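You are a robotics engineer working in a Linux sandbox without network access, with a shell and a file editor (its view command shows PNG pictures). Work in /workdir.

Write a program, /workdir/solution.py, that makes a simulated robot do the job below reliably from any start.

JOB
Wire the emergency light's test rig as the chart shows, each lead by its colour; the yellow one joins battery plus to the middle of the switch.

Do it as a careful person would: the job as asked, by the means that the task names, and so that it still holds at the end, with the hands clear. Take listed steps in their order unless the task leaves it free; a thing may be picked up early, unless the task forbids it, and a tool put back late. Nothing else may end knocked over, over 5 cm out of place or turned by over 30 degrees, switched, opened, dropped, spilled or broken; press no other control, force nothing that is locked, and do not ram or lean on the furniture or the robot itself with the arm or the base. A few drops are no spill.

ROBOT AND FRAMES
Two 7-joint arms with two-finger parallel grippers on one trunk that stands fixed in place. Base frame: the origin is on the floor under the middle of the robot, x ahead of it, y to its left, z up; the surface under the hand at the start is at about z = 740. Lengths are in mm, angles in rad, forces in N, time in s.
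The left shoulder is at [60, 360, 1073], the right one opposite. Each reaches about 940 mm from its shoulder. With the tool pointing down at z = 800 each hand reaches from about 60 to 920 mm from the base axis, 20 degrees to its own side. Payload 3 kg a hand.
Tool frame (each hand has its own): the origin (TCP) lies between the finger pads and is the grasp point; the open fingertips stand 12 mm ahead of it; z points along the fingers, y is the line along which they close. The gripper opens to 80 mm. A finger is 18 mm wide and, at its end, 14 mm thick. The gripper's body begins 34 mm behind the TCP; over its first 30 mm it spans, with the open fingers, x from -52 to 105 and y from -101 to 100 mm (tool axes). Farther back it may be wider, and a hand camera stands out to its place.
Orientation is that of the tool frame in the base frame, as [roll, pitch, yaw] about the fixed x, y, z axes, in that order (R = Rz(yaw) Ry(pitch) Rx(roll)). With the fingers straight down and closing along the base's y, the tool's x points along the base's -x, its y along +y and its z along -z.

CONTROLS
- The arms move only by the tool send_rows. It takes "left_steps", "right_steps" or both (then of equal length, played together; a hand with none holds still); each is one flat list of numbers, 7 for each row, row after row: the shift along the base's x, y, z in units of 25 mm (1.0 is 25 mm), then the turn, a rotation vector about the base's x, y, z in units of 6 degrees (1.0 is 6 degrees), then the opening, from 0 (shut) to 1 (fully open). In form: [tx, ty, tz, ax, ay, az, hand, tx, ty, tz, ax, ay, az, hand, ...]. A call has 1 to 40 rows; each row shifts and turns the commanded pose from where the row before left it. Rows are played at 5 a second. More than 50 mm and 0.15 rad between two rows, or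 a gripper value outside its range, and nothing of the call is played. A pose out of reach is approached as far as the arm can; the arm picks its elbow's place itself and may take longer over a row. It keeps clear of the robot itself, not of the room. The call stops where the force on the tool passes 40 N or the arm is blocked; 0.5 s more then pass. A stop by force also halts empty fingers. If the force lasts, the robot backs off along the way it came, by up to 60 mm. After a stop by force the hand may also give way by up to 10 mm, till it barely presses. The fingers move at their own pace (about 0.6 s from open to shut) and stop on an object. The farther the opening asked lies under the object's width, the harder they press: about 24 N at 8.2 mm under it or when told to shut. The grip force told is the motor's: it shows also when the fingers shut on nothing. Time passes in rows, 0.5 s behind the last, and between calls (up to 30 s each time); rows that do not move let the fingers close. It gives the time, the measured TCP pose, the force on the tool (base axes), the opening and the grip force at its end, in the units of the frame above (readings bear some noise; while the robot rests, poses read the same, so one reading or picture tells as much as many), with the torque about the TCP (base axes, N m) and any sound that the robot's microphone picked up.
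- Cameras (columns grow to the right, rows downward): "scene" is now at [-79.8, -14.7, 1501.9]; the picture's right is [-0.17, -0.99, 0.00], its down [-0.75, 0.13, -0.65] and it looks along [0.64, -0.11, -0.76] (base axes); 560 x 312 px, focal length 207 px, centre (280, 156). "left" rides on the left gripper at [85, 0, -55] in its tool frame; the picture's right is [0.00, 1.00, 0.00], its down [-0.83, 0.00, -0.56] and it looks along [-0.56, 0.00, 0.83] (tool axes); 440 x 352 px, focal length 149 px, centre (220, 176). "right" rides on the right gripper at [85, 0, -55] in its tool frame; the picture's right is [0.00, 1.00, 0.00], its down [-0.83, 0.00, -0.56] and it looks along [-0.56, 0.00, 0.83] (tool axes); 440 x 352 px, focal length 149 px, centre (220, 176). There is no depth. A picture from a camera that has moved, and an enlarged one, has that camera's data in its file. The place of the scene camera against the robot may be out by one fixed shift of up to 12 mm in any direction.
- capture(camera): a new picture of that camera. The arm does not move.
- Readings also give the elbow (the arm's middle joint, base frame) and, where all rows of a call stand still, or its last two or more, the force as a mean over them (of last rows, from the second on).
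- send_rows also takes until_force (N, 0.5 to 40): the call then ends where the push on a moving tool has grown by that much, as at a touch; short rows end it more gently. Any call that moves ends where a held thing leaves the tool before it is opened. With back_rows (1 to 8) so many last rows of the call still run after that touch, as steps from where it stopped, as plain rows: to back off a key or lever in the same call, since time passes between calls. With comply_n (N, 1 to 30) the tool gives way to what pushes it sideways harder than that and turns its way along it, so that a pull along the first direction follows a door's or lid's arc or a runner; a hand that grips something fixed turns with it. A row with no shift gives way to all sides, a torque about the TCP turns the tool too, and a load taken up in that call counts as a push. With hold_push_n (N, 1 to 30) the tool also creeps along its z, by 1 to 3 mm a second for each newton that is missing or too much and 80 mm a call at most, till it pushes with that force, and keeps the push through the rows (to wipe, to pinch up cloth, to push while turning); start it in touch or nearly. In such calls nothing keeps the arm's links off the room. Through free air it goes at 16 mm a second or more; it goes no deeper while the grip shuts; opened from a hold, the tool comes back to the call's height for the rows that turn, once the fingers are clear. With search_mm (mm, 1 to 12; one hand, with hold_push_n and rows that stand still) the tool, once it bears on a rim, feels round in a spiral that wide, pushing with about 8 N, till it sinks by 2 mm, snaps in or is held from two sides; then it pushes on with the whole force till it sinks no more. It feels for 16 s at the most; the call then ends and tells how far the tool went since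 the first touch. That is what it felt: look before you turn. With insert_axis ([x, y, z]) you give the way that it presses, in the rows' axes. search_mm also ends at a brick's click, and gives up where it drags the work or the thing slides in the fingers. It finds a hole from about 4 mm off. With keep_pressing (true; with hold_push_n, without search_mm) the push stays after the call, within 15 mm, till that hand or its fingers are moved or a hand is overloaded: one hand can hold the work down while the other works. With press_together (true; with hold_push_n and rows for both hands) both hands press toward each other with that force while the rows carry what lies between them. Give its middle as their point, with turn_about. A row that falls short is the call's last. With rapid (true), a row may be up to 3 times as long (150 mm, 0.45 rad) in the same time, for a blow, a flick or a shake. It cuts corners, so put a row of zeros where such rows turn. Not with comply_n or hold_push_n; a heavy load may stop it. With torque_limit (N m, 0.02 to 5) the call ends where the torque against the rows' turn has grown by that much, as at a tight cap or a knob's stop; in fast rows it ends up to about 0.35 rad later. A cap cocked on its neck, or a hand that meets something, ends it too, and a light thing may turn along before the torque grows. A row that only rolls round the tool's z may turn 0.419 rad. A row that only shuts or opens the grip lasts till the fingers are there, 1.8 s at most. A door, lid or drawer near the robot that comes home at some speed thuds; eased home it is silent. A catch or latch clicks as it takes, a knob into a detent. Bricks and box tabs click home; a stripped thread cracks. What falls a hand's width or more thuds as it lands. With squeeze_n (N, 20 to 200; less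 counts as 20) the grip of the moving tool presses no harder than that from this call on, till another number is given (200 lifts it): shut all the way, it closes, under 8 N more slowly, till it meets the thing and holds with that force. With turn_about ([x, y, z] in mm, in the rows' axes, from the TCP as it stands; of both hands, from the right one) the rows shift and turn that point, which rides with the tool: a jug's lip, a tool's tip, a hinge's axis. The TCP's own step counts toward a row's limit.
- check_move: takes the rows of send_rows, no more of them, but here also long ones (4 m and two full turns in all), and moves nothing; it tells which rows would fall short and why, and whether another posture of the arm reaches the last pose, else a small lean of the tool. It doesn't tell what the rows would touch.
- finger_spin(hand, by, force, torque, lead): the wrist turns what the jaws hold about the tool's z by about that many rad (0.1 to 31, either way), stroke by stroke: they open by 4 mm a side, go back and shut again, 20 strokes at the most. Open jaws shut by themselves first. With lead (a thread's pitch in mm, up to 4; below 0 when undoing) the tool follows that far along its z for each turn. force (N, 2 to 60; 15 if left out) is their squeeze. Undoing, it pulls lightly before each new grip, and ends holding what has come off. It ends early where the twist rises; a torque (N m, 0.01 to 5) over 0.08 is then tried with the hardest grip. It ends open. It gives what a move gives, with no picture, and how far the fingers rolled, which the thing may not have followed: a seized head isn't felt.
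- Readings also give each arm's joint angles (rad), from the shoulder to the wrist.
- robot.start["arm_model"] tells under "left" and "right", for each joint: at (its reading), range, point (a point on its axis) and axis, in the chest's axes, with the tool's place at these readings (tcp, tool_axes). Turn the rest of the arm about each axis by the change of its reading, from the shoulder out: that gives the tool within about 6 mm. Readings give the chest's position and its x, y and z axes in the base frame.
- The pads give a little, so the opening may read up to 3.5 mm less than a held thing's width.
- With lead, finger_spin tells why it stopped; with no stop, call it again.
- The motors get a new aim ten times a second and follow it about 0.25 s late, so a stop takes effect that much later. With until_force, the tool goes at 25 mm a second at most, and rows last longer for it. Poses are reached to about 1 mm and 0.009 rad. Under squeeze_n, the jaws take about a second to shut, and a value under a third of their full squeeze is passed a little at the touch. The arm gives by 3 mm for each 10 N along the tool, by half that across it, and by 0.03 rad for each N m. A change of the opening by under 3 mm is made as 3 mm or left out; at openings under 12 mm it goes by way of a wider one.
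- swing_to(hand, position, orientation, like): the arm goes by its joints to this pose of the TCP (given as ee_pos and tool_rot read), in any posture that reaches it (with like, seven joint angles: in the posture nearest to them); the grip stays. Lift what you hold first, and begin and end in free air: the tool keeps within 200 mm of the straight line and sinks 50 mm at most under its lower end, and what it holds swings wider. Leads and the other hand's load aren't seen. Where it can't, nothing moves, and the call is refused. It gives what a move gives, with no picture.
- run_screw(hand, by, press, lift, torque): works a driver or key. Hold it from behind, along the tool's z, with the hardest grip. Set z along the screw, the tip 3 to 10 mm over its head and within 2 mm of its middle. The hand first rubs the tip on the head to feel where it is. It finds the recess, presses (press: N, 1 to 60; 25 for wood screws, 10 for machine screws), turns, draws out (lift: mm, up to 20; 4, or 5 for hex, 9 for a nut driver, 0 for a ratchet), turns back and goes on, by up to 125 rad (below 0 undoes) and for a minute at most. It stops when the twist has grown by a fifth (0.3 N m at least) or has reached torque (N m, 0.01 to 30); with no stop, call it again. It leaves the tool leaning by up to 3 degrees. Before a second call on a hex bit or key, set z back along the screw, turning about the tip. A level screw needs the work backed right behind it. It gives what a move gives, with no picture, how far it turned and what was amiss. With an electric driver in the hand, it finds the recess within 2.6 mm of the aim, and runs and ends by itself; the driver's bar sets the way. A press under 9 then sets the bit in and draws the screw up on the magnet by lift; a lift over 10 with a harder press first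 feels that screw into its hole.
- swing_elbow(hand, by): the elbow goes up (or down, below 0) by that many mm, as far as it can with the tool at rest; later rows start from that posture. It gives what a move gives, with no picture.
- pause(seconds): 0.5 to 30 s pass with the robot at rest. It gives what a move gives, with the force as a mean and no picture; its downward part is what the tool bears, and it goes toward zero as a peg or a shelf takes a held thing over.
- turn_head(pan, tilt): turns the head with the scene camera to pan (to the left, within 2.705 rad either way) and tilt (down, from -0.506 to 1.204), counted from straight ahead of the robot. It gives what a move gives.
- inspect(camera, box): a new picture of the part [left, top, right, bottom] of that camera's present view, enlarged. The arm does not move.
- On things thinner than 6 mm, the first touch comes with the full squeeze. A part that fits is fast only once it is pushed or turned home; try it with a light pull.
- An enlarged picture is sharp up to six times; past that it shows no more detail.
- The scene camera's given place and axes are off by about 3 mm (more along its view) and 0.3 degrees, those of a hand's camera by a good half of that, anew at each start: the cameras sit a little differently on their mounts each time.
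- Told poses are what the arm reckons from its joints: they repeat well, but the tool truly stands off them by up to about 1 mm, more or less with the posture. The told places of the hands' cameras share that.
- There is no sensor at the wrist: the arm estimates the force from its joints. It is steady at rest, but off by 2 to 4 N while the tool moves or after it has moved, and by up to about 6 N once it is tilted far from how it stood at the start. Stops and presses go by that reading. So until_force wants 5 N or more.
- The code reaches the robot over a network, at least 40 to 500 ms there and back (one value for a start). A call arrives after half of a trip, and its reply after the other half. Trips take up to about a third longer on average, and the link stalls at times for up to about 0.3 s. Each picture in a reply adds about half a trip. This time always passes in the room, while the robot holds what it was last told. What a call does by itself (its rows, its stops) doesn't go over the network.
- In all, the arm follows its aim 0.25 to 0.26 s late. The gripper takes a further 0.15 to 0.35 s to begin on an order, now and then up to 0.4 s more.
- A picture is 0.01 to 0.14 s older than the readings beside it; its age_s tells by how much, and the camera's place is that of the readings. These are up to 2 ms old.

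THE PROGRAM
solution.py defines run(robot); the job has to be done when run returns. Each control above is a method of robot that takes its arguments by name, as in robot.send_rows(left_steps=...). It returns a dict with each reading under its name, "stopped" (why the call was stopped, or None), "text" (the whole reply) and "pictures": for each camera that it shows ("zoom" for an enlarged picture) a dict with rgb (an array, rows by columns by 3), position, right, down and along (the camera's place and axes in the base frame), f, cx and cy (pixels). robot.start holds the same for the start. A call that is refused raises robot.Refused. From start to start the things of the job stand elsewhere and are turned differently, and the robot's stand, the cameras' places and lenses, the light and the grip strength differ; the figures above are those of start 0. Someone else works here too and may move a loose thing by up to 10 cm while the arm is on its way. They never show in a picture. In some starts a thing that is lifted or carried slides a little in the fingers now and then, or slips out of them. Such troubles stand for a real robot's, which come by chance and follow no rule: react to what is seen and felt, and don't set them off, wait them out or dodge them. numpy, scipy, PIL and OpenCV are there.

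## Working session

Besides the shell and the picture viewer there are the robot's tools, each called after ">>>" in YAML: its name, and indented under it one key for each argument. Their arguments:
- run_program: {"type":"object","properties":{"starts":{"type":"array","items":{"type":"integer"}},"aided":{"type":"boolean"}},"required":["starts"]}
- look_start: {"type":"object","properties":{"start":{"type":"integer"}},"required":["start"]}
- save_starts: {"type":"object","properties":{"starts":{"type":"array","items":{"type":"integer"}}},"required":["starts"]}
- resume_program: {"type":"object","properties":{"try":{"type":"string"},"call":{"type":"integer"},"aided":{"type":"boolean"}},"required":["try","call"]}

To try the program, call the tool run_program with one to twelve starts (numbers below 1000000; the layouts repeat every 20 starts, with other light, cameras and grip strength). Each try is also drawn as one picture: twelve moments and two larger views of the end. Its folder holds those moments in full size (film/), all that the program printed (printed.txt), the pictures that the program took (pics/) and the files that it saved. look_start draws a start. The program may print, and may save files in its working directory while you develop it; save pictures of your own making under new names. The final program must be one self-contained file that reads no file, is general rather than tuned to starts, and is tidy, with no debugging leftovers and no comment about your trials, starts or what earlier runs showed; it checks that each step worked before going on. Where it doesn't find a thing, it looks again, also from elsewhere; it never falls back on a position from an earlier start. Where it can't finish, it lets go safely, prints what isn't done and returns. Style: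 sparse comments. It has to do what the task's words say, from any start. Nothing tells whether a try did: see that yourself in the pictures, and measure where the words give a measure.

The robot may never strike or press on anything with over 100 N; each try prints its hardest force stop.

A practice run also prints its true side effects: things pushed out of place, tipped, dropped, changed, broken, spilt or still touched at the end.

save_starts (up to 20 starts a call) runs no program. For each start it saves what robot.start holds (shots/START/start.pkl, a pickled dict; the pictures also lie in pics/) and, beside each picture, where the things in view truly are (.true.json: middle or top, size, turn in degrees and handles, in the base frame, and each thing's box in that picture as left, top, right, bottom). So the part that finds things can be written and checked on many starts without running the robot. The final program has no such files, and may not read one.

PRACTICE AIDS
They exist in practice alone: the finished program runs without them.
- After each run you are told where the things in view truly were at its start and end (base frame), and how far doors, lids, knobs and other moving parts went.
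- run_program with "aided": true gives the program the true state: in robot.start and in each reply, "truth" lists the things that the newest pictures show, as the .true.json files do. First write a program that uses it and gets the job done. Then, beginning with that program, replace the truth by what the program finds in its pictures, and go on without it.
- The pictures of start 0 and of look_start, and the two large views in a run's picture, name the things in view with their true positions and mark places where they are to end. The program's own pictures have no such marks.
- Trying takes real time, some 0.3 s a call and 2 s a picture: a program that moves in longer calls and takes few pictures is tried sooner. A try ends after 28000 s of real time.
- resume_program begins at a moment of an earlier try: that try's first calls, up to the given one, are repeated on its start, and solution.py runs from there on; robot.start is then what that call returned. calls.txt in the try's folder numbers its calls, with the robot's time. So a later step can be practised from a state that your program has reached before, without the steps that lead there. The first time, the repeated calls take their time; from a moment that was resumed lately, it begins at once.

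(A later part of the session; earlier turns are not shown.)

```bash
cd /workdir && cat src/e_job.py; cat devlog.py; cat rep.py seq.py
```

```text
@dataclass(frozen=True)
class Lead:
    """`span` is how far from one end's socket the other plug may be laid."""
    colour: str
    sockets: tuple
    span: float


SOCKETS = ("12 V -", "12 V +", "relay 86", "relay 85", "relay 87a", "relay 30", "switch II", "switch MID", "switch I",
           "lamp A+", "lamp B+", "lamp -", "battery -", "battery +")
CHART = (Lead("red", (1, 2), 170), Lead("black", (0, 3), 180), Lead("blue", (5, 6), 170), Lead("purple", (8, 10), 170),
         Lead("black", (11, 12), 170), Lead("white", (4, 9), 260), Lead("yellow", (7, 13), 260))
PARK = {hand: np.array([400.0, 450.0 * SIDE[hand], 1100.0]) for hand in HANDS}
LANE, STANDOFF, SEATED_V = 165.0, 24.0, 15.5
MOST_SETBACKS = 7


class Job:
    def __init__(self, robot):
        self.body = Body(robot)
        self.rig = None
        self.overview = None
        self.bench = {}
        self.posture = {}
        self.seated = set()
        self.setbacks = {lead: 0 for lead in CHART}

    def move(self, hand, path, speed=200.0):
        stopped = self.body.follow(hand, path, speed)["stopped"]
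        if stopped:
            raise Trouble(f"the {hand} arm was stopped: {stopped}")

    def holds(self, hand):
        return self.body.opening[hand] == 0 and 9.3 < self.body.width(hand) < 12.8

    def park(self):
        body, rows = self.body, {}
        for hand in HANDS:
            here = body.place(hand)
            if np.linalg.norm(here - PARK[hand]) > 15:
                rise = [(level(here, VIEW_Z), None)] if here[2] < VIEW_Z - 10 else []
                rows[hand] = body.rows(hand, rise + [(PARK[hand], 0.0)], 240)
        if rows:
            body.play(rows)
        for hand in rows:
            joints, elbow = body.state[hand + "_joint angles"], np.array(body.state[hand + "_elbow"])
            first_joints, first_elbow = self.posture.setdefault(hand, (joints, elbow))
            if np.linalg.norm(elbow - first_elbow) > 70:
                body.take_posture(hand, first_joints)
                log("posture", elbow, first_elbow, body.state[hand + "_elbow"])

    # Looking

    def scene(self, at, width):
        """A scene picture that is about so many mm wide at a place."""
        lens = self.body.lens["scene"]
        return self.body.look("scene", at, max(1.0, lens.size[0] * np.linalg.norm(lens.eye - at) / (lens.f * width)))

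    def find_rig(self):
        body = self.body
        body.opening = {hand: 24.0 for hand in HANDS}
        self.park()
        for head in (None, (0.0, 0.85), (0.25, 0.7), (-0.25, 1.0)):
            if head:
                body.turn_head(*head)
            whole = body.look("scene")
            guess = rough_rig(whole)
            seen = guess and fit_rig([self.scene(guess.middle, 700)], guess, 45)
            if seen:
                break
        else:
            raise Trouble("the rig was not found")
        self.bench["scene"] = bench_tint(whole, seen)
        for v, z in ((60, 160), (85, 200), (35, 150)):
            body.play({hand: body.rows(hand, [(seen.point(-170 * SIDE[hand], v, TABLE + z), seen.yaw)], 240) for hand in HANDS})
            for hand in HANDS:
                body.centre_camera(hand)
                self.bench[hand] = bench_tint(body.look(hand), seen)
            fits = {hand: fit_rig([body.look(hand, seen.point(-120 * SIDE[hand], 0), 1.7)], seen, 25) for hand in HANDS}
            fits = {hand: fit for hand, fit in fits.items() if fit}
            if fits:
                break
        else:
            raise Trouble("the sockets were not found")
        middle = np.mean([fit.middle for fit in fits.values()], axis=0)
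        self.rig = Rig(level(middle, SOCKET_Z), np.mean([fit.yaw for fit in fits.values()]))
        for hand, fit in fits.items():
            body.shift[hand][[0, 2]] = ((self.rig.middle - fit.middle) @ body.turn(hand))[[0, 2]]
        log("fits", self.rig.middle, body.shift)
        body.shift["scene"] = self.rig.middle - seen.middle

    def plugs_in(self, sight, colour, near, reach):
        """The loose plugs that a sight shows, leaving out the rig itself."""
        plugs = find_plugs(sight, colour, near, reach)
        places = [self.rig.local(plug.middle) for plug in plugs]
        return [plug for plug, (u, v) in zip(plugs, places) if v > 12 or abs(u) > RIG_HALF + 15]

    def open_sockets(self, lead):
        return [k for k in lead.sockets if k not in self.seated]

    def sweep(self):
        """Sights of the whole bench from above, through the hands' cameras."""
        body, sights = self.body, []
        for u, v in ((330, 90), (140, 70)):
            body.play({hand: body.rows(hand, [(within_reach(hand, self.rig.point(-u * SIDE[hand], v, TABLE + 210)), self.rig.yaw)], 240)
                       for hand in HANDS})
            sights += [Sight(body.look(hand, level(body.place(hand) - 80 * heading(self.rig.yaw), TABLE), 1.7), self.bench[hand])
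                       for hand in HANDS]
        self.park()
        return sights

    def survey(self, leads, thorough):
        """The loose plugs of each of these leads, where all of them were found."""
        middle = self.rig.point(0, 120, TABLE)
        self.park()
        self.overview = Sight(self.scene(middle, 1050), self.bench["scene"])
        sights = [self.overview] + (self.sweep() if thorough else [])
        found, everything = {}, []
        for colour in {lead.colour for lead in leads}:
            kin = [lead for lead in CHART if lead.colour == colour and self.open_sockets(lead)]
            plugs = distinct([plug for sight in sights for plug in self.plugs_in(sight, colour, middle, 560)], 22)
            wanted = sum(len(self.open_sockets(lead)) for lead in kin)
            everything += plugs
            if len(plugs) >= wanted:
                found.update(self.share_out(kin, plugs[:wanted]))
        show(self.overview, everything)
        return {lead: found[lead] for lead in leads if lead in found}

    def share_out(self, kin, plugs):
        """Tell two leads of one colour apart by following their cables."""
        if len(kin) == 1:
            return {kin[0]: plugs}
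        seated = [k for lead in kin for k in lead.sockets if k in self.seated]
        ends = [plug.along(-PIN_TIP) for plug in plugs] + [self.rig.point(SOCKET_U[k], 45) for k in seated]
        cost = cable_costs(self.overview, kin[0].colour, ends)
        owner = {len(plugs) + n: next(lead for lead in kin if k in lead.sockets) for n, k in enumerate(seated)}
        options = []
        for first in itertools.combinations(range(4), 2):
            pairs = dict(zip(kin, (first, tuple(k for k in range(4) if k not in first))))
            if all(k in pairs[lead] for k, lead in owner.items()):
                travel = sum(apart(ends[k], self.rig.socket(lead.sockets[0])) for lead, pair in pairs.items() for k in pair)
                options.append((sum(cost[pair] for pair in pairs.values()) + 0.05 * travel, pairs))
        log("pairing", [round(o[0]) for o in options])
        pairs = min(options, key=lambda option: option[0])[1]
        return {lead: [plugs[k] for k in pair if k < len(plugs)] for lead, pair in pairs.items()}

    def check_sockets(self):
        """Forget the sockets in which no plug of the right colour is seen."""
        self.park()
        for half in (-1, 1):
            sight = Sight(self.scene(self.rig.point(half * 125, 30), 420), self.bench["scene"])
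            show(sight, [])
            for lead in CHART:
                for k in lead.sockets:
                    if k in self.seated and SOCKET_U[k] * half > 0:
                        body = self.rig.point(*np.meshgrid(SOCKET_U[k] + np.arange(-3, 4.0), np.arange(14, 27.0)))
                        cover = sight.view.sample(body, sight.cover[lead.colour]).mean()
                        log("socket", k, float(cover))
                        if cover < 0.3:
                            self.seated.remove(k)

    def close_look(self, hand, plug, place, yaw):
        """Look at a plug from a pose, and find it anew."""
        self.move(hand, [(within_reach(hand, place), yaw)], 240)
        sight = Sight(self.body.look(hand, plug.middle, 2.4), self.bench[hand])
        found = self.plugs_in(sight, plug.colour, plug.middle, 35)
        show(sight, found)
        if not found:
            raise Trouble(f"the {plug.colour} plug is no longer where it was")
        return sight, min(found, key=lambda p: p.misfit + 0.004 * apart(p.middle, plug.middle))

    # Choosing

    def choose(self, loose):
        """The next plug and its socket. A lead waits while it would drag over or cover other loose plugs."""
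        def cost(lead):
            if len(loose[lead]) == 1:
                return 3 * self.setbacks[lead] - 4
            corners = [self.rig.local(plug.middle) for plug in loose[lead]]
            corners += [(SOCKET_U[k], v) for k in lead.sockets for v in (0, 115)]
            zone = cv2.convexHull(np.array(corners, np.float32))
            others = [plug for other in loose if other != lead for plug in loose[other]]
            gaps = [-cv2.pointPolygonTest(zone, tuple(map(float, self.rig.local(plug.middle))), True) for plug in others]
            return smooth_step(np.array(gaps), 35, 5).sum() + 3 * self.setbacks[lead] + lead.span / 30 - 5 + corners[0][1] / 200

        lead = min(loose, key=cost)
        sockets = self.open_sockets(lead)
        plugs = sorted(loose[lead], key=lambda plug: self.rig.local(plug.along(-PIN_TIP))[0])
        travel = sum(SOCKET_U[k] - self.rig.local(plug.middle)[0] for k, plug in zip(sockets, plugs))
        first = (int(travel > 0) + self.setbacks[lead] // 2) % len(plugs)
        return lead, plugs[first], sockets[first]

    def study(self, plug, socket):
        """Measure a plug from its side and from behind, at the yaw of the grasp, and plan how to take it."""
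        rig, last = self.rig, None
        for _ in range(3):
            grasps = possible_grasps(rig, plug, socket)
            hand, yaw = (grasps[0].hand, grasps[0].yaw) if grasps else (nearest_hand(plug.middle), rig.yaw)
            if last and hand == last[0] and abs(yaw - last[1]) < 0.35:
                break
            if last and hand != last[0]:
                self.park()
            aside = across(yaw) * np.sign(across(yaw) @ (shoulder(hand) - plug.middle))
            u, v = rig.local(plug.middle + 55 * aside + 60 * heading(yaw))
            side, plug = self.close_look(hand, plug, rig.point(u, max(v, 40 * abs(np.sin(yaw - rig.yaw)) - 10), VIEW_Z), yaw)
            last = (hand, yaw)
        if not grasps:
            return plug, None
        rear, seen = self.close_look(hand, plug, level(plug.middle, HOVER_Z), yaw)
        plug = fit_plug([side, rear], replace(seen, middle=crossing([side.view, rear.view], [plug.middle, seen.middle])), True)
        if plug.misfit > 0.3 or not LYING - 6 < plug.middle[2] < TABLE + 60:
            raise Trouble(f"the {plug.colour} plug has moved")
        grasps = [g for g in possible_grasps(rig, plug, socket, [hand]) if abs(g.yaw - yaw) < 1.2]
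        return plug, plan_grasp(rig, [side, rear], plug, grasps)

    # Handling

    def pick(self, grasp):
        body, hand = self.body, grasp.hand
        entry = grasp.place + grasp.entry * heading(grasp.yaw)
        body.opening[hand] = grasp.opening
        above = (level(entry, max(CARRY_Z, entry[2] + 25)), grasp.yaw)
        self.move(hand, [above, above, (entry + 14 * UP, grasp.yaw)], 90)
        body.go(hand, entry, grasp.yaw, 20, until_force=9)
        log("down", body.place(hand), body.force(hand), body.width(hand))
        if body.place(hand)[2] > max(entry[2], HIGH_GRASP_Z) + 1.5:
            raise Trouble("the fingers met something above the plug")
        if grasp.entry:
            self.move(hand, [(level(grasp.place, body.place(hand)[2]), grasp.yaw)], 40)
        body.grip(hand, 0.0)
        log("shut", body.place(hand), body.force(hand), body.width(hand))
        if not self.holds(hand):
            raise Trouble("the fingers did not shut on a plug alone")

    def carry(self, hand, goal, yaw, trailing):
        """Lift the plug over the seated ones and take it above a place. A trailing end is kept away from the rig."""
        rig, here = self.rig, self.body.place(hand)
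        (u, v), goal_u = rig.local(here), rig.local(goal)[0]
        path = [(level(here, max(CARRY_Z, here[2] + 10)), None)]
        if trailing and abs(goal_u - u) > 80:
            path += [(rig.point(way, max(v, LANE), CARRY_Z), yaw) for way in (0.75 * u + 0.25 * goal_u, goal_u)]
        self.move(hand, path + [(level(goal, CARRY_Z), yaw)], 130)
        if not self.holds(hand):
            raise Trouble("the plug slipped out of the fingers")

    def aim(self, hand, socket):
        """The socket's place along the face as this hand sees it."""
        view, u = self.body.look(hand, self.rig.socket(socket), 4), SOCKET_U[socket]
        rings = find_rings(view, self.rig, (u - 6, u + 6), 7)
        keep(view)
        log("ring", len(rings) and self.rig.local(view.on_level(rings[0], SOCKET_Z)), u)
        return self.rig.local(view.on_level(rings[0], SOCKET_Z))[0] if len(rings) else u

    def seat(self, hand, socket, tip):
        """Push the held plug home. `tip` is how far its pin's tip is ahead of the TCP and below it."""
        body, rig = self.body, self.rig
        height, inward = SOCKET_Z + tip[1], heading(rig.yaw)
        self.move(hand, [(rig.point(SOCKET_U[socket], tip[0] + STANDOFF, height), rig.yaw)], 60)
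        u = self.aim(hand, socket)
        for raised in (0, 4, -4):
            self.move(hand, [(rig.point(u, tip[0] + 7, height + raised), rig.yaw)], 50)
            body.heard = body.heard.replace("snap", "")
            body.play({hand: [[0] * 7] * 5}, hold_push_n=22, search_mm=6, insert_axis=inward.tolist())
            log("felt", rig.local(body.place(hand)), body.place(hand)[2] - height, tip, body.width(hand))
            if "snap" not in body.heard and rig.local(body.place(hand))[1] < tip[0] - 2:
                body.go(hand, body.place(hand) + 16 * inward, None, 6, until_force=25)
                log("pushed", rig.local(body.place(hand)), body.place(hand)[2] - height)
            if "snap" in body.heard:
                self.seated.add(socket)
                return
            keep(body.look(hand, body.place(hand), 3))
            if not self.holds(hand):
                break
            self.move(hand, [(body.place(hand) - 16 * inward, None)], 30)
        raise Trouble(f"the plug did not go into {SOCKETS[socket]}")

    def free_spot(self, hand, lead, socket):
        """A clear place on the bench from which a hand can take a plug to its socket."""
        rig, sight = self.rig, self.overview
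        spots = rig.point(*np.meshgrid(np.arange(-330, 331, 10.0), np.arange(90, 221, 10.0)), TABLE).reshape(-1, 3)
        takers = [h for h in HANDS if reaches(h, rig.point(SOCKET_U[socket], 15))]
        ahead = spots + 25 * heading(rig.yaw)
        cost = 0.05 * apart(spots, rig.point(SOCKET_U[socket], 160)) + 0.05 * apart(spots, self.body.place(hand))
        cost += 1000 * ~reaches(hand, ahead) + 500 * ~np.any([reaches(h, ahead) for h in takers], axis=0)
        for k in set(lead.sockets) & self.seated:
            cost += 3 * np.maximum(0, apart(spots, rig.socket(k)) - lead.span)
        patch = lattice(0, heading(rig.yaw), across(rig.yaw), np.arange(-30, 31, 2.0), np.arange(-28, 29, 2.0)).reshape(-1, 3)
        places = spots[:, None] + patch + 4 * UP
        others = np.maximum(sight.clutter - sight.cover[lead.colour], 0)
        cost += 300 * sight.view.sample(places, others).mean(axis=1)
        return spots[np.argmin(cost)]

    def lay_down(self, hand, lead, socket, reverse):
        """Lay the held plug on a clear place, pointing at the rig."""
        body, spot = self.body, self.free_spot(hand, lead, socket)
        yaw = wrist_yaw(hand, spot, self.rig.yaw + np.pi * reverse)
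        log("lay down", self.rig.local(spot), yaw)
        self.carry(hand, spot, yaw, len(self.open_sockets(lead)) == 2)
        self.move(hand, [(level(spot, GRASP_Z + 16), None)], 90)
        body.go(hand, level(spot, GRASP_Z), None, 20, until_force=7)

    def rake(self, plug):
        """Draw a plug that lies too near the rig away from it with shut fingers."""
        body, rig, hand = self.body, self.rig, nearest_hand(plug.middle)
        if rig.local(plug.middle)[1] > 110 or not reaches(hand, plug.middle):
            raise Trouble(f"the {plug.colour} plug is out of reach")
        choices = [rig.local(plug.along(offset)) for offset in (-14, -6, -22, 2, -32)]
        u, v = max(choices, key=lambda uv: min([26] + [abs(uv[0] - SOCKET_U[k]) for k in self.seated]))
        v = max(v - 24, 20)
        log("rake", u, v)
        if body.place(hand)[2] > VIEW_Z + 50:
            self.park()
        body.opening[hand] = 0.0
        self.move(hand, [(rig.point(u, v, VIEW_Z), rig.yaw), (rig.point(u, v, CARRY_Z), rig.yaw)])
        body.go(hand, rig.point(u, v, GRASP_Z), None, 25, until_force=6)
        body.go(hand, rig.point(u, v + 65, body.place(hand)[2]), None, 25, until_force=6)

    def let_go(self):
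        body = self.body
        for hand in HANDS:
            if body.opening[hand] == 0:
                body.grip(hand, 20.0)
        self.park()

    def connect(self, lead, plug, socket):
        """Bring a plug to its socket, or to a better place from which to take it there."""
        plug, grasp = self.study(plug, socket)
        log("plug", np.array(self.rig.local(plug.middle)), plug.middle[2], "yaw", plug.yaw, "pitch", plug.pitch, "misfit", plug.misfit)
        if grasp is None:
            self.rake(plug)
            return
        log("grasp", grasp.hand, grasp.place, grasp.yaw, "rev", grasp.reverse, "direct", grasp.direct, "cost", grasp.cost, "op", grasp.opening, "entry", grasp.entry)
        hand = grasp.hand
        self.pick(grasp)
        if not grasp.direct:
            self.lay_down(hand, lead, socket, grasp.reverse)
            return
        here = self.body.place(hand)
        tip = ((plug.middle - here) @ heading(plug.yaw) + PIN_TIP, here[2] - LYING)
        try:
            self.carry(hand, self.rig.point(SOCKET_U[socket], tip[0] + STANDOFF), self.rig.yaw, len(self.open_sockets(lead)) == 2)
            self.seat(hand, socket, tip)
        except Trouble:
            if self.holds(hand):
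                self.lay_down(hand, lead, socket, False)
            raise

    def wire(self):
        self.find_rig()
        thorough = False
        while True:
            if "pop" in self.body.heard or len(self.seated) == len(SOCKETS):
                self.body.heard = ""
                self.check_sockets()
            leads = [lead for lead in CHART if self.open_sockets(lead) and self.setbacks[lead] < MOST_SETBACKS]
            if not leads:
                return
            begun = [lead for lead in leads if len(self.open_sockets(lead)) == 1 and self.setbacks[lead] < 2]
            loose = self.survey(begun or leads, thorough)
            if not loose:
                for lead in begun or leads:
                    self.setbacks[lead] += 1
                log("NOT FOUND", begun or leads)
                thorough = True
                continue
            lead, plug, socket = self.choose(loose)
            log("==", self.body.state["t"], lead.colour, socket, np.array(self.rig.local(plug.middle)), "yaw", plug.yaw)
            try:
                self.connect(lead, plug, socket)
                thorough = False
            except Trouble as trouble:
                log("TROUBLE", trouble)
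                thorough = self.setbacks[lead] > 0
            if socket not in self.seated:
                self.setbacks[lead] += 1
            self.let_go()


def run(robot):
    job = Job(robot)
    try:
        job.wire()
    except (Trouble, robot.Refused) as trouble:
        print(f"Stopped: {trouble}")
        job.let_go()
    for lead in CHART:
        for socket in job.open_sockets(lead):
            print(f"Not done: the {lead.colour} lead is not plugged into {SOCKETS[socket]}.")
    log("END", len(job.seated), list(job.setbacks.values()))


_LOG = open("log.txt", "w")
_N = [0]
np.set_printoptions(suppress=True, precision=2, linewidth=250)


def log(*a):
    print(*[round(float(x), 2) if isinstance(x, float) else np.array(x) if isinstance(x, tuple) else x for x in a], file=_LOG, flush=True)


def show(sight, plugs):
    col = {'white': (255, 255, 255), 'red': (255, 0, 0), 'black': (90, 90, 90), 'blue': (0, 80, 255), 'purple': (200, 0, 255), 'yellow': (255, 255, 0)}
    o = np.zeros(sight.clutter.shape + (3,)) + sight.clutter[..., None] * [0, 70, 0]
    for k, a in sight.cover.items():
        o = o * (1 - a[..., None]) + a[..., None] * col[k]
    o = o.astype(np.uint8)
    for p in plugs:
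        a, b, c = np.rint(sight.view.project(p.along([-15, 15, 25]))).astype(int)
        cv2.line(o, a, b, (0, 255, 0), 1); cv2.circle(o, c, 2, (0, 255, 255), -1); cv2.putText(o, '%.2f' % p.misfit, c + [4, 4], 0, .4, (0, 255, 255))
    _N[0] += 1
    cv2.imwrite('s%03d.jpg' % _N[0], np.hstack([sight.view.rgb, o])[..., ::-1])
    log('  pic s%03d' % _N[0])


def keep(view):
    _N[0] += 1
    cv2.imwrite('s%03d.jpg' % _N[0], view.rgb[..., ::-1])
    log('  pic s%03d' % _N[0])
import sys,glob,re
# usage: rep.py runprefix  -> short report of each try
for d in sorted(glob.glob(f'runs/{sys.argv[1]}_*')):
    try: L=open(d+'/log.txt').read().split('\n')
    except Exception: print(d,'no log'); continue
    end=[l for l in L if l.startswith('END')]
    print(d,end[0] if end else 'NO END', open(d+'/printed.txt').read()[-300:].strip())
    cur=''
    for l in L:
        if l.startswith('=='): cur=' '.join(l.split()[1:4])
        if l.startswith(('TROUBLE','NOT','lay','rake','pushed')) or (l.startswith('   *') and 'it sank' not in l and 'changed by' not in l) or 'pop' in l or 'thud' in l: print('    ',cur,'|',l.strip()[:130])
        if l.startswith('plug'):
            x=re.findall(r'-?\d+\.?\d*',l); z,p,m=float(x[2]),float(x[4]),float(x[5])
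            if abs(z-746)>3 or abs(p)>0.1 or m>0.1: print('    ',cur,'|',l)
        if l.startswith('grasp') and (not l.endswith('entry 0') or float(l.split('cost')[1].split()[0])%500>75): print('    ',cur,'|',l)
        if l.startswith('ring 0'): print('    ',cur,'|',l)
import sys,cv2,numpy as np,re
# usage: seq.py run cols scale t0 t1 [all]  -> overview pictures (or all pictures) between two times
d,cols,sc,t0,t1=sys.argv[1],int(sys.argv[2]),float(sys.argv[3]),float(sys.argv[4]),float(sys.argv[5]); al=len(sys.argv)>6
L=open(f'runs/{d}/log.txt').read().split('\n'); t=0; items=[]
for k,l in enumerate(L):
    nxt=L[k+1] if k+1<len(L) else ''
    if l.startswith('=='): t=float(l.split()[1])
    if 'pic s' in l:
        ov=nxt.startswith(('==','NOT'))
        tt=float(nxt.split()[1]) if nxt.startswith('==') else t
        if t0<=tt<=t1 and (ov or al):
            im=cv2.imread(f'runs/{d}/{l.split()[1]}.jpg')
            if im.shape[1]>600 and not (al and sys.argv[6]=='paint'): im=im[:,:im.shape[1]//2]
            if ov and not al: im=im[10:290,30:530]
            im=cv2.resize(im,None,fx=sc,fy=sc,interpolation=cv2.INTER_AREA if sc<1 else cv2.INTER_CUBIC)
            cv2.putText(im,l.split()[1]+' '+(' '.join(nxt.split()[1:4]) if ov else ''),(3,13),0,.45,(0,255,255),1); items.append(im)
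h=max(i.shape[0] for i in items);w=max(i.shape[1] for i in items)
M=np.zeros((-(-len(items)//cols)*h,cols*w,3),np.uint8)
for k,i in enumerate(items): r,c=divmod(k,cols); M[r*h:r*h+i.shape[0],c*w:c*w+i.shape[1]]=i
cv2.imwrite('pics/m.png',M)
```

```bash
cd /workdir && python rep.py 011; ls runs | tail -15; ls runs/011_start25 | head -20
```

```text
runs/011_start23 END 13 [0, 7, 0, 0, 0, 1, 0] Not done: the black lead is not plugged into relay 85.
     187.6 black 0 | plug [-167.76   96.04] 742.3 yaw -0.52 pitch 0.04 misfit 0.05
     212.8 black 3 | * 243.1 snap None
     212.8 black 3 | pushed [-124.99   14.55] -0.7
     329.9 white 4 | grasp left [413.42 280.39 754.2 ] 1.27 rev False direct True cost 38.39 op 24.0 entry -24
     329.9 white 4 | pushed [-94.09  16.78] -0.4
     329.9 white 4 | pushed [-93.19  15.18] -1.4
     329.9 white 4 | lay down [-90. 140.] 0.0
     329.9 white 4 | TROUBLE the plug did not go into relay 87a
     470.6 yellow 13 | NOT FOUND [Lead(colour='black', sockets=(0, 3), span=180)]
     470.6 yellow 13 | NOT FOUND [Lead(colour='black', sockets=(0, 3), span=180)]
     470.6 yellow 13 | NOT FOUND [Lead(colour='black', sockets=(0, 3), span=180)]
     470.6 yellow 13 | NOT FOUND [Lead(colour='black', sockets=(0, 3), span=180)]
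     470.6 yellow 13 | NOT FOUND [Lead(colour='black', sockets=(0, 3), span=180)]
     470.6 yellow 13 | NOT FOUND [Lead(colour='black', sockets=(0, 3), span=180)]
     470.6 yellow 13 | NOT FOUND [Lead(colour='black', sockets=(0, 3), span=180)]
runs/011_start24 END 13 [0, 7, 0, 0, 0, 1, 0] Not done: the black lead is not plugged into relay 85.
     64.5 purple 8 | * 103.8 snap None
     64.5 purple 8 | pushed [47.4   8.81] 1.5
     357.5 white 9 | lay down [ 40. 150.] 0.0
     407.0 white 4 | grasp left [548.86 108.24 756.2 ] 1.52 rev False direct True cost 53.26 op 24.0 entry 36
     407.0 white 4 | pushed [-93.91  12.45] -1.2
     407.0 white 4 | * 450.5 pop None
     450.5 black 3 | plug [-144.52   35.3 ] 746.0 yaw 1.03 pitch 0.0 misfit 0.28
     450.5 black 3 | rake -125.66 22.62
     468.7 black 3 | plug [-152.49   75.23] 744.16 yaw 0.18 pitch -0.02 misfit 0.18
     468.7 black 3 | grasp left [613.68  73.03 756.2 ] 0.18 rev False direct True cost 81.21 op 24.0 entry -36
     468.7 black 3 | TROUBLE the fingers did not shut on a plug alone
     496.4 black 3 | TROUBLE the black plug is no longer where it was
     517.1 black 3 | TROUBLE the black plug is no longer where it was
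     538.6 black 3 | TROUBLE the black plug is no longer where it was
     563.4 black 3 | TROUBLE the black plug is no longer where it was
     583.1 black 3 | TROUBLE the black plug is no longer where it was
runs/011_start25 END 14 [0, 0, 0, 0, 0, 0, 0] 
     34.4 purple 10 | pushed [125.37  21.  ] 1.2
     116.7 black 0 | pushed [-236.71   15.82] 0.0
     196.9 blue 6 | pushed [-16.41  15.76] 0.4
     255.1 black 11 | grasp right [414.72 -49.76 754.2 ] 1.33 rev False direct True cost 32.33 op 24.0 entry -12
     279.8 white 9 | pushed [93.88 18.68] 0.7
runs/011_start26 END 14 [0, 0, 0, 0, 0, 0, 0] 
runs/011_start27 END 14 [0, 0, 0, 0, 0, 0, 0] 
runs/011_start28 END 14 [0, 0, 0, 1, 0, 3, 0] 
     68.9 purple 10 | pushed [126.82  23.18] -2.1
     68.9 purple 10 | pushed [126.22  21.08] -1.1
     68.9 purple 10 | pushed [126.42  22.08] -5.7
     68.9 purple 10 | lay down [130. 120.] 0.0
     68.9 purple 10 | TROUBLE the plug did not go into lamp B+
     362.8 white 9 | rake -292.13 20
     443.0 white 9 | rake -292.82 20
     487.6 white 9 | rake -279.07 33.83
runs/011_start29 END 12 [7, 0, 0, 0, 0, 7, 0] Not done: the red lead is not plugged into 12 V +.
Not done: the white lead is not plugged into lamp A+.
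     40.4 red 1 | grasp left [643.77 280.35 756.2 ] 0.19 rev False direct True cost 78.47 op 23.0 entry -36
     40.4 red 1 | TROUBLE the fingers met something above the plug
     54.3 red 1 | grasp left [643.93 280.66 756.2 ] 0.2 rev False direct True cost 80.19 op 23.0 entry -36
     54.3 red 1 | TROUBLE the fingers met something above the plug
     219.2 blue 6 | pushed [-14.6   18.15] -2.2
     314.3 red 1 | grasp left [643.56 280.97 756.2 ] 0.24 rev False direct True cost 116.15 op 23.0 entry -36
     314.3 red 1 | TROUBLE the fingers met something above the plug
     343.5 yellow 7 | * 388.4 snap None
     343.5 yellow 7 | pushed [15.6  11.83] 0.2
     421.0 white 9 | rake -300.14 20
     439.1 red 1 | grasp left [643.98 281.21 756.2 ] 0.02 rev False direct True cost 126.28 op 27.0 entry -36
     439.1 red 1 | TROUBLE the fingers met something above the plug
     460.6 white 9 | rake -299.26 20
     479.4 red 1 | grasp left [643.89 281.02 756.2 ] 0.04 rev False direct True cost 128.81 op 27.0 entry -36
     479.4 red 1 | TROUBLE the fingers met something above the plug
     537.1 white 9 | rake -284.19 20
     556.9 white 9 | rake -284.29 20
     574.2 white 9 | rake -284.26 20
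     592.3 red 1 | grasp left [645.57 262.43 756.2 ] 0.02 rev False direct True cost 111.2 op 27.0 entry -24
     592.3 red 1 | TROUBLE the fingers met something above the plug
     616.4 white 9 | rake -284.16 20
     634.9 red 1 | grasp left [647.41 261.47 756.2 ] 0.02 rev False direct True cost 121.23 op 32.0 entry -24
     634.9 red 1 | TROUBLE the fingers met something above the plug
     655.8 white 9 | rake -284.03 20
runs/011_start30 END 14 [0, 0, 0, 0, 0, 0, 0] 
     38.5 black 12 | plug [231.98  47.  ] 741.97 yaw -0.46 pitch 0.05 misfit 0.03
runs/011_start31 END 14 [0, 0, 0, 1, 0, 0, 0] 
     38.6 purple 10 | TROUBLE the fingers met something above the plug
     50.5 purple 10 | grasp right [ 464.52 -109.82  754.2 ] -1.08 rev False direct True cost 36.43 op 24.0 entry 12
     198.4 blue 6 | grasp left [506.73   6.58 756.2 ] -0.55 rev False direct True cost 66.74 op 28.0 entry -24
     327.1 white 9 | grasp left [495.29 273.09 754.2 ] -0.08 rev False direct True cost 40.23 op 24.0 entry -12
     357.9 white 4 | grasp left [437.48 179.09 754.2 ] 1.37 rev False direct True cost 33.99 op 24.0 entry -12
runs/011_start32 END 12 [1, 7, 2, 0, 0, 0, 0] Not done: the black lead is not plugged into 12 V -.
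Not done: the black lead is not plugged into relay 85.
     206.6 blue 5 | plug [-103.66   28.2 ] 753.36 yaw -0.42 pitch -0.54 misfit 0.05
     206.6 blue 5 | grasp left [602.57  77.15 764.53] -0.17 rev False direct False cost 560.67 op 28.0 entry -36
     206.6 blue 5 | lay down [-70. 140.] 0.0
     206.6 blue 5 | * 222.6 pop None
     206.6 blue 5 | * 230.6 thud, thud None
     232.2 black 3 | pushed [-125.67   21.47] 1.0
     232.2 black 3 | pushed [-125.67   21.27] 1.9
     292.7 blue 5 | * 305.5 pop None
     292.7 blue 5 | * 321.4 thud None
     321.4 red 2 | plug [-124.01   41.57] 750.61 yaw -0.33 pitch -0.34 misfit 0.02
     321.4 red 2 | lay down [-150.  150.] 0.0
     321.4 red 2 | * 335.9 pop None
     321.4 red 2 | * 343.3 pop, pop, thud, thud None
     369.6 blue 6 | plug [-185.32  186.29] 750.06 yaw 2.44 pitch 0.19 misfit 0.03
     369.6 blue 6 | lay down [-20. 160.] 0.0
     564.3 yellow 13 | NOT FOUND [Lead(colour='black', sockets=(0, 3), span=180)]
     564.3 yellow 13 | NOT FOUND [Lead(colour='black', sockets=(0, 3), span=180)]
     564.3 yellow 13 | NOT FOUND [Lead(colour='black', sockets=(0, 3), span=180)]
     564.3 yellow 13 | NOT FOUND [Lead(colour='black', sockets=(0, 3), span=180)]
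     564.3 yellow 13 | NOT FOUND [Lead(colour='black', sockets=(0, 3), span=180)]
     564.3 yellow 13 | NOT FOUND [Lead(colour='black', sockets=(0, 3), span=180)]
     564.3 yellow 13 | NOT FOUND [Lead(colour='black', sockets=(0, 3), span=180)]
008_start19
008_start20
009_start0
010_start21
010_start22
011_start23
011_start24
011_start25
011_start26
011_start27
011_start28
011_start29
011_start30
011_start31
011_start32
calls.txt
film
film.png
log.txt
pics
printed.txt
s001.jpg
s002.jpg
s003.jpg
s004.jpg
s005.jpg
s006.jpg
s007.jpg
s008.jpg
s009.jpg
s010.jpg
s011.jpg
s012.jpg
s013.jpg
s014.jpg
```

View /workdir/start0/pics/000_scene.png

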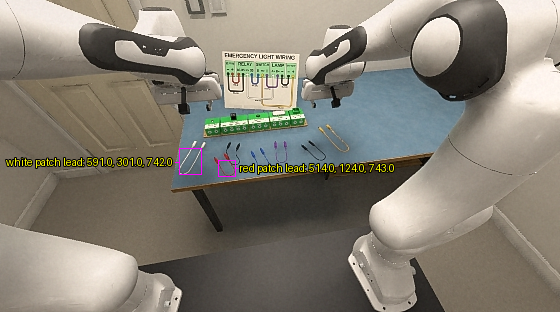

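```bash
cd /workdir && for s in 25 28 23; do echo == $s; grep -E "^==|felt|pushed|   \*|ring|shut" runs/011_start$s/log.txt | cut -c1-200 | head -75; done
```

```text
== 25
pairing [561, 3559, 3563, 3557, 3561, 534]
== 7.8 purple 8 [165.95  62.2 ] yaw 0.17
shut [473.6 -97.4 753.6] [2.3 0.1 1.2] 10.6
ring [47.79 -2.63] 48.0
   * 29.8 snap stopped in row 5 (right hand): it sank and bears again, or is held from two sides; the commanded pose is now t
felt [47.78 18.3 ] 0.4 [28.58  7.6 ] 10.6
== 34.4 purple 10 [172.25 165.29] yaw -1.66
shut [ 370.9 -101.   754. ] [1.6 0.4 0.5] 10.9
ring [125.32   1.81] 126.0
   * 56.7 None stopped in row 5 (left hand): it sank and bears again, or is held from two sides; the commanded pose is now th
felt [125.37  21.5 ] 1.7 [28.11  8.  ] 10.8
   * 59.4 None stopped in row 11 (left hand): the force on the tool changed by as much as was asked; the commanded pose now l
pushed [125.37  21.  ] 1.2
   * 67.4 snap stopped in row 5 (left hand): it sank and bears again, or is held from two sides; the commanded pose is now th
felt [125.18  16.8 ] 0.6 [28.11  8.  ] 10.8
pairing [3666, 592, 3716, 3709, 566, 3668]
== 72.2 red 2 [-191.45   97.32] yaw 0.1
shut [438.1 260.7 753.6] [ 1.3 -0.5  1.1] 10.6
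ring [-158.45    0.53] -158.0
   * 91.2 snap stopped in row 5 (left hand): it sank and bears again, or is held from two sides; the commanded pose is now th
felt [-158.92   17.82] -0.3 [27.33  7.6 ] 10.6
== 94.8 red 1 [-236.69   92.81] yaw 0.97
shut [443.2 303.6 754.4] [0.1 1.2 0.7] 10.5
ring [-204.77    0.21] -204.0
   * 113.0 snap stopped in row 5 (left hand): it sank and bears again, or is held from two sides; the commanded pose is now th
felt [-204.62   17.34] 0.2 [27.66  8.4 ] 10.5
pairing [611, 3681, 3731, 3724, 3683, 585]
== 116.7 black 0 [-85.14  54.8 ] yaw 0.06
shut [480.9 154.5 753.5] [0.5 0.2 0.9] 10.9
ring [-236.94    0.16] -236.0
   * 143.0 None stopped in row 5 (left hand): it sank and bears again, or is held from two sides; the commanded pose is now th
felt [-236.43   21.32] 2.4 [27.62  7.5 ] 10.9
   * 146.4 snap stopped in row 14 (left hand): the force on the tool changed by as much as was asked; the commanded pose now l
pushed [-236.71   15.82] 0.0
pairing [5209, 5198, 541]
== 150.2 black 3 [-98.63 130.02] yaw -1.42
shut [408.2 168.8 754.1] [0.4 0.7 1.8] 10.6
ring [-126.78    0.13] -126.0
   * 169.5 snap stopped in row 5 (left hand): it sank and bears again, or is held from two sides; the commanded pose is now th
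felt [-126.91   15.74] 0.2 [28.18  8.1 ] 10.6
== 173.2 blue 5 [-20.48 169.88] yaw 0.34
shut [365.2  88.1 753.8] [ 1.7 -0.3  1.5] 10.6
ring [-62.61   0.71] -62.0
   * 192.8 snap stopped in row 5 (left hand): it sank and bears again, or is held from two sides; the commanded pose is now th
felt [-62.82  18.98] -0.9 [28.03  7.8 ] 10.6
== 196.9 blue 6 [ 22.18 133.34] yaw -1.41
shut [404.6  48.4 753.9] [0.8 0.  0.7] 10.6
ring [-16.56   1.  ] -16.0
   * 224.0 None stopped in row 5 (left hand): it sank and bears again, or is held from two sides; the commanded pose is now th
felt [-16.43  20.86] 2.0 [28.12  7.9 ] 10.6
   * 227.3 snap stopped in row 14 (left hand): the force on the tool changed by as much as was asked; the commanded pose now l
pushed [-16.41  15.76] 0.4
== 232.0 black 12 [203.33 208.44] yaw -0.9
shut [ 329.4 -132.3  754.5] [ 1.8 -1.4 -0.5] 10.6
ring [203.91  -2.06] 204.0
   * 251.1 snap stopped in row 5 (right hand): it sank and bears again, or is held from two sides; the commanded pose is now t
felt [203.68  18.2 ] 0.5 [28.1  8.5] 10.6
== 255.1 black 11 [114.17 124.84] yaw 1.32
shut [415.6 -49.7 754.7] [ 1.1 -0.2 -0.5] 10.9
ring [157.82  -2.49] 158.0
   * 275.5 snap stopped in row 5 (right hand): it sank and bears again, or is held from two sides; the commanded pose is now t
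felt [157.77  19.52] -1.4 [27.73  8.7 ] 10.9
== 279.8 white 9 [-284.06   81.71] yaw 0.4
shut [452.6 352.  753.6] [1.5 0.3 0.5] 10.9
ring [93.23  0.72] 94.0
   * 308.1 None stopped in row 5 (left hand): it sank and bears again, or is held from two sides; the commanded pose is now th
felt [94.16 23.38] 2.3 [27.72  7.6 ] 10.6
   * 311.5 snap stopped in row 14 (left hand): the force on the tool changed by as much as was asked; the commanded pose now l
pushed [93.88 18.68] 0.7
== 317.2 white 4 [-170.86  159.55] yaw 1.53
shut [376.5 237.1 753.7] [1.3 1.2 0.1] 10.6
ring [-94.47   0.02] -94.0
   * 338.1 snap stopped in row 5 (left hand): it sank and bears again, or is held from two sides; the commanded pose is now th
felt [-94.72  16.86] 0.6 [27.89  7.7 ] 10.6
== 343.9 yellow 7 [295.4  135.06] yaw 0.46
== 28
pairing [578, 5486, 5489, 5486, 5490, 526]
== 11.3 black 11 [180.19  69.84] yaw -0.52
shut [ 466.1 -108.7  755. ] [ 1.1 -1.5 -0.3] 10.3
ring [158.32  -0.12] 158.0
   * 36.2 snap stopped in row 5 (right hand): it sank and bears again, or is held from two sides; the commanded pose is now t
felt [157.83  17.93] -0.1 [28.2  9. ] 10.6
pairing [4165, 4168, 525]
== 40.8 black 12 [230.25  87.81] yaw -0.89
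shut [ 446.6 -154.2  754.4] [ 0.5 -1.6 -1.1] 10.6
ring [204.09   0.35] 204.0
   * 63.1 snap stopped in row 5 (right hand): it sank and bears again, or is held from two sides; the commanded pose is now t
felt [204.12  22.81] 0.4 [32.53  8.4 ] 10.6
== 68.9 purple 10 [96.18 78.82] yaw -0.37
shut [456.  -25.4 754.6] [-0.7 -0.7 -1.1] 10.3
ring [126.45   0.35] 126.0
   * 97.5 None stopped in row 5 (right hand): it sank and bears again, or is held from two sides; the commanded pose is now t
felt [126.72  24.58] -1.0 [28.15  8.6 ] 10.4
   * 100.5 None stopped in row 11 (right hand): the force on the tool changed by as much as was asked; the commanded pose now 
pushed [126.82  23.18] -2.1
   * 116.0 None stopped in row 5 (right hand): it sank and bears again, or is held from two sides; the commanded pose is now t
felt [126.32  22.38] -0.1 [28.15  8.6 ] 10.4
   * 119.0 None stopped in row 11 (right hand): the force on the tool changed by as much as was asked; the commanded pose now 
pushed [126.22  21.08] -1.1
   * 131.8 None stopped in row 5 (right hand): it sank and bears again, or is held from two sides; the commanded pose is now t
felt [126.32  23.58] -3.1 [28.15  8.6 ] 10.4
   * 135.1 None stopped in row 13 (right hand): the force on the tool changed by as much as was asked; the commanded pose now 
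pushed [126.42  22.08] -5.7
   * 141.6 None stopped in row 4 (right hand): the force on the tool changed by as much as was asked; the commanded pose now l
== 146.3 blue 5 [-44.57 124.34] yaw 0.07
shut [410.6 114.8 754.5] [-1.7  0.3  0.3] 10.6
ring [-62.35   0.22] -62.0
   * 169.0 snap stopped in row 5 (left hand): it sank and bears again, or is held from two sides; the commanded pose is now th
felt [-62.37  18.96] 0.2 [28.13  8.5 ] 10.6
== 173.4 blue 6 [ 12.6  103.09] yaw -1.09
shut [434.1  58.2 754.4] [-1.9 -0.2  0.7] 10.6
ring [-16.2    0.36] -16.0
   * 195.5 snap stopped in row 5 (left hand): it sank and bears again, or is held from two sides; the commanded pose is now th
felt [-16.07  16.64] 0.5 [27.67  8.4 ] 10.6
== 200.0 black 0 [-185.05   97.98] yaw 0.09
shut [437.9 255.1 754.9] [-0.7 -0.7 -0.3] 10.4
ring [-236.16    0.05] -236.0
   * 222.4 snap stopped in row 5 (left hand): it sank and bears again, or is held from two sides; the commanded pose is now th
felt [-236.27   17.57] -0.1 [27.71  8.9 ] 10.4
== 226.1 black 3 [-143.78   86.17] yaw -0.84
shut [449.  218.2 753.3] [-1.4 -1.4 -1.1] 10.8
ring [-126.37    0.87] -126.0
   * 247.7 snap stopped in row 5 (left hand): it sank and bears again, or is held from two sides; the commanded pose is now th
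felt [-126.58   21.15] -0.6 [31.95  7.3 ] 10.8
== 252.2 red 2 [-199.29  168.02] yaw 0.12
shut [366.  268.3 754.9] [-1.7  0.6 -1.5] 10.6
ring [-158.41    0.15] -158.0
   * 274.3 snap stopped in row 5 (left hand): it sank and bears again, or is held from two sides; the commanded pose is now th
felt [-158.37   19.4 ] 0.2 [28.5  8.9] 10.6
== 280.0 red 1 [-232.93  151.37] yaw 1.55
shut [385.3 299.7 754.2] [-1.7 -0.1  0. ] 10.6
ring [-204.53    0.83] -204.0
   * 303.1 snap stopped in row 5 (left hand): it sank and bears again, or is held from two sides; the commanded pose is now th
felt [-204.47   18.42] 0.6 [27.99  8.2 ] 10.6
== 309.5 purple 8 [67.26 80.2 ] yaw -0.0
shut [454.7   2.4 754.4] [-1.4  0.5 -0.8] 10.6
ring [47.25  0.07] 48.0
   * 331.6 snap stopped in row 5 (left hand): it sank and bears again, or is held from two sides; the commanded pose is now th
felt [47.63 18.65] 0.3 [28.02  8.4 ] 10.4
== 336.2 purple 10 [132.51  98.59] yaw -1.01
shut [438.6 -59.9 754.4] [ 0.4 -1.4 -0.1] 10.3
ring [126.21   0.04] 126.0
   * 358.4 snap stopped in row 5 (right hand): it sank and bears again, or is held from two sides; the commanded pose is now t
felt [126.33  18.18] 0.5 [28.03  8.4 ] 10.3
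== 362.8 white 9 [-298.11   -5.95] yaw 0.53
   * 372.9 None stopped in row 11 (left hand): the force on the tool changed by as much as was asked; the commanded pose now l
== 380.2 yellow 7 [251.69 183.45] yaw 0.1
shut [ 351.4 -181.9  754.2] [-2.4 -1.1 -0.4] 10.8
ring [15.54  0.21] 16.0
   * 407.2 snap stopped in row 5 (left hand): it sank and bears again, or is held from two sides; the commanded pose is now th
felt [15.53 18.59] -0.9 [28.37  8.2 ] 10.7
== 23
pairing [595, 4671, 4670, 4667, 4667, 646]
== 12.5 purple 10 [98.11 82.74] yaw -0.39
shut [452.4  23.  753.8] [-0.4 -0.5  0.6] 10.8
ring [125.19  -0.32] 126.0
   * 50.0 snap stopped in row 5 (right hand): it sank and bears again, or is held from two sides; the commanded pose is now t
felt [124.91  16.27] 0.6 [28.05  7.8 ] 10.8
== 54.6 purple 8 [61.4  58.99] yaw 0.49
shut [472.2  54.5 754.3] [-1.3 -0.1  1.7] 10.8
ring [48.16  0.87] 48.0
   * 81.3 snap stopped in row 5 (left hand): it sank and bears again, or is held from two sides; the commanded pose is now th
felt [49.4 21. ] 2.1 [31.9  8.3] 10.8
pairing [4716, 617, 4715, 4712, 668, 4711]
== 85.5 blue 5 [-52.3   92.18] yaw 0.28
shut [442.5 171.  754. ] [-1.  -1.1  2. ] 10.8
ring [-61.83   0.53] -62.0
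   * 107.3 snap stopped in row 5 (left hand): it sank and bears again, or is held from two sides; the commanded pose is now th
felt [-61.6  17. ] -0.7 [27.76  8.  ] 10.8
== 111.3 blue 6 [-0.14 62.62] yaw -0.52
shut [468.1 124.8 755.1] [-1.1 -1.2  2.1] 10.8
ring [-15.36   0.84] -16.0
   * 131.3 snap stopped in row 5 (left hand): it sank and bears again, or is held from two sides; the commanded pose is now th
felt [-15.6   22.84] -0.6 [32.31  9.1 ] 10.8
pairing [4709, 640, 4708, 4705, 691, 4704]
== 135.5 black 11 [213.52 122.45] yaw -0.24
shut [413.9 -92.4 754.6] [-1.  -0.7  1.2] 10.8
ring [157.17  -0.69] 158.0
   * 157.4 snap stopped in row 5 (right hand): it sank and bears again, or is held from two sides; the commanded pose is now t
felt [157.31  15.69] -0.4 [27.32  8.6 ] 10.8
pairing [5585, 5582, 887]
== 162.0 black 12 [254.64 122.63] yaw -1.34
shut [ 416.7 -132.2  754.4] [-1.  -2.3  0.4] 10.8
ring [203.01  -0.78] 204.0
   * 183.3 snap stopped in row 5 (right hand): it sank and bears again, or is held from two sides; the commanded pose is now t
felt [203.41  16.23] 0.1 [27.96  8.4 ] 10.6
== 187.6 black 0 [-167.71   97.2 ] yaw -0.5
shut [438.8 288.9 754.1] [-0.8  0.2  0.9] 10.8
ring [-235.33    0.57] -236.0
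   * 209.2 snap stopped in row 5 (left hand): it sank and bears again, or is held from two sides; the commanded pose is now th
felt [-235.49   16.25] -0.6 [27.73  8.1 ] 10.8
== 212.8 black 3 [-127.93  110.52] yaw -1.24
shut [426.3 251.3 755. ] [-1.7  0.   1.8] 10.6
ring [-125.85    0.92] -126.0
   * 239.6 None stopped in row 5 (left hand): it sank and bears again, or is held from two sides; the commanded pose is now th
felt [-124.6    21.25] 1.1 [27.81  9.  ] 10.8
   * 243.1 snap None
pushed [-124.99   14.55] -0.7
== 247.7 red 2 [-214.64  157.85] yaw -0.04
shut [376.3 334.1 754.1] [-0.6  0.5  1.5] 10.8
ring [-157.72    0.98] -158.0
   * 268.2 snap stopped in row 5 (left hand): it sank and bears again, or is held from two sides; the commanded pose is now th
felt [-157.5    17.32] -0.3 [27.91  8.1 ] 10.8
== 273.4 red 1 [-251.49  135.66] yaw 1.47
shut [402.2 368.5 754.3] [-2.  -0.1  0.4] 10.8
ring [-203.74    0.55] -204.0
   * 295.6 snap stopped in row 5 (left hand): it sank and bears again, or is held from two sides; the commanded pose is now th
felt [-203.29   14.48] 0.0 [27.86  8.3 ] 10.8
== 301.2 white 9 [-256.32   61.  ] yaw -0.56
shut [470.9 376.3 755.2] [ 0.  -0.3  1.4] 10.8
ring [94.22  1.28] 94.0
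   * 325.4 snap stopped in row 5 (left hand): it sank and bears again, or is held from two sides; the commanded pose is now th
felt [94.5  17.94] -1.0 [27.9  9.2] 10.8
== 329.9 white 4 [-164.39  122.42] yaw 1.24
shut [413.  280.2 754.7] [-1.3 -1.2  2.4] 10.8
ring [-93.61   1.17] -94.0
   * 353.7 None stopped in row 5 (left hand): it sank and bears again, or is held from two sides; the commanded pose is now th
felt [-100.6    26.97] -3.1 [28.31  8.7 ] 10.6
felt [-94.1   24.88] 0.1 [28.31  8.7 ] 10.6
pushed [-94.09  16.78] -0.4
   * 397.7 None stopped in row 5 (left hand): it sank and bears again, or is held from two sides; the commanded pose is now th
felt [-93.19  16.78] 0.1 [28.31  8.7 ] 10.8
   * 401.0 None stopped in row 13 (left hand): the force on the tool changed by as much as was asked; the commanded pose now l
pushed [-93.19  15.18] -1.4
   * 407.5 None stopped in row 4 (left hand): the force on the tool changed by as much as was asked; the commanded pose now li
== 411.5 white 4 [-91.29 138.47] yaw 0.67
shut [396.4 207.9 755.2] [-1.5 -0.7  2.3] 10.8
```

```bash
cd /workdir && grep -n -A32 "== 68.9" runs/011_start28/log.txt | cut -c1-220; grep -n "97.5\|100.5\|116.0" runs/011_start28/calls.txt | cut -c1-600
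```

```text
30:== 68.9 purple 10 [96.18 78.82] yaw -0.37
31-  pic s010
32-  pic s011
33-plug [96.13 79.73] 747.81 yaw -0.36 pitch -0.02 misfit 0.01
34-grasp right [456.3  -25.03 754.2 ] -0.36 rev False direct True cost 28.37 op 24.0 entry 0
35-down [456.  -25.5 754.7] [-0.4 -1.  -1.6] 24.5
36-shut [456.  -25.4 754.6] [-0.7 -0.7 -1.1] 10.3
37-  pic s012
38-ring [126.45   0.35] 126.0
39-   * 97.5 None stopped in row 5 (right hand): it sank and bears again, or is held from two sides; the commanded pose is now t
40-felt [126.72  24.58] -1.0 [28.15  8.6 ] 10.4
41-   * 100.5 None stopped in row 11 (right hand): the force on the tool changed by as much as was asked; the commanded pose now 
42-pushed [126.82  23.18] -2.1
43-  pic s013
44-   * 116.0 None stopped in row 5 (right hand): it sank and bears again, or is held from two sides; the commanded pose is now t
45-felt [126.32  22.38] -0.1 [28.15  8.6 ] 10.4
46-   * 119.0 None stopped in row 11 (right hand): the force on the tool changed by as much as was asked; the commanded pose now 
47-pushed [126.22  21.08] -1.1
48-  pic s014
49-   * 131.8 None stopped in row 5 (right hand): it sank and bears again, or is held from two sides; the commanded pose is now t
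50-felt [126.32  23.58] -3.1 [28.15  8.6 ] 10.4
51-   * 135.1 None stopped in row 13 (right hand): the force on the tool changed by as much as was asked; the commanded pose now 
52-pushed [126.42  22.08] -5.7
53-  pic s015
54-lay down [130. 120.] 0.0
55-   * 141.6 None stopped in row 4 (right hand): the force on the tool changed by as much as was asked; the commanded pose now l
56-TROUBLE the plug did not go into lamp B+
57-  pic s016
58-== 146.3 blue 5 [-44.57 124.34] yaw 0.07
59-  pic s017
60-  pic s018
61-plug [-44.78 124.85] 746.22 yaw 0.07 pitch -0.01 misfit 0.02
62-grasp left [410.75 114.53 754.2 ] 0.07 rev False direct True cost 26.5 op 24.0 entry 0
55:55 97.5 s send_rows
56:56 100.5 s send_rows
60:60 116.0 s send_rows
```

```bash
cd /workdir && python seq.py 011_start28 4 0.9 68 69 all
```

```text
(no output)
```

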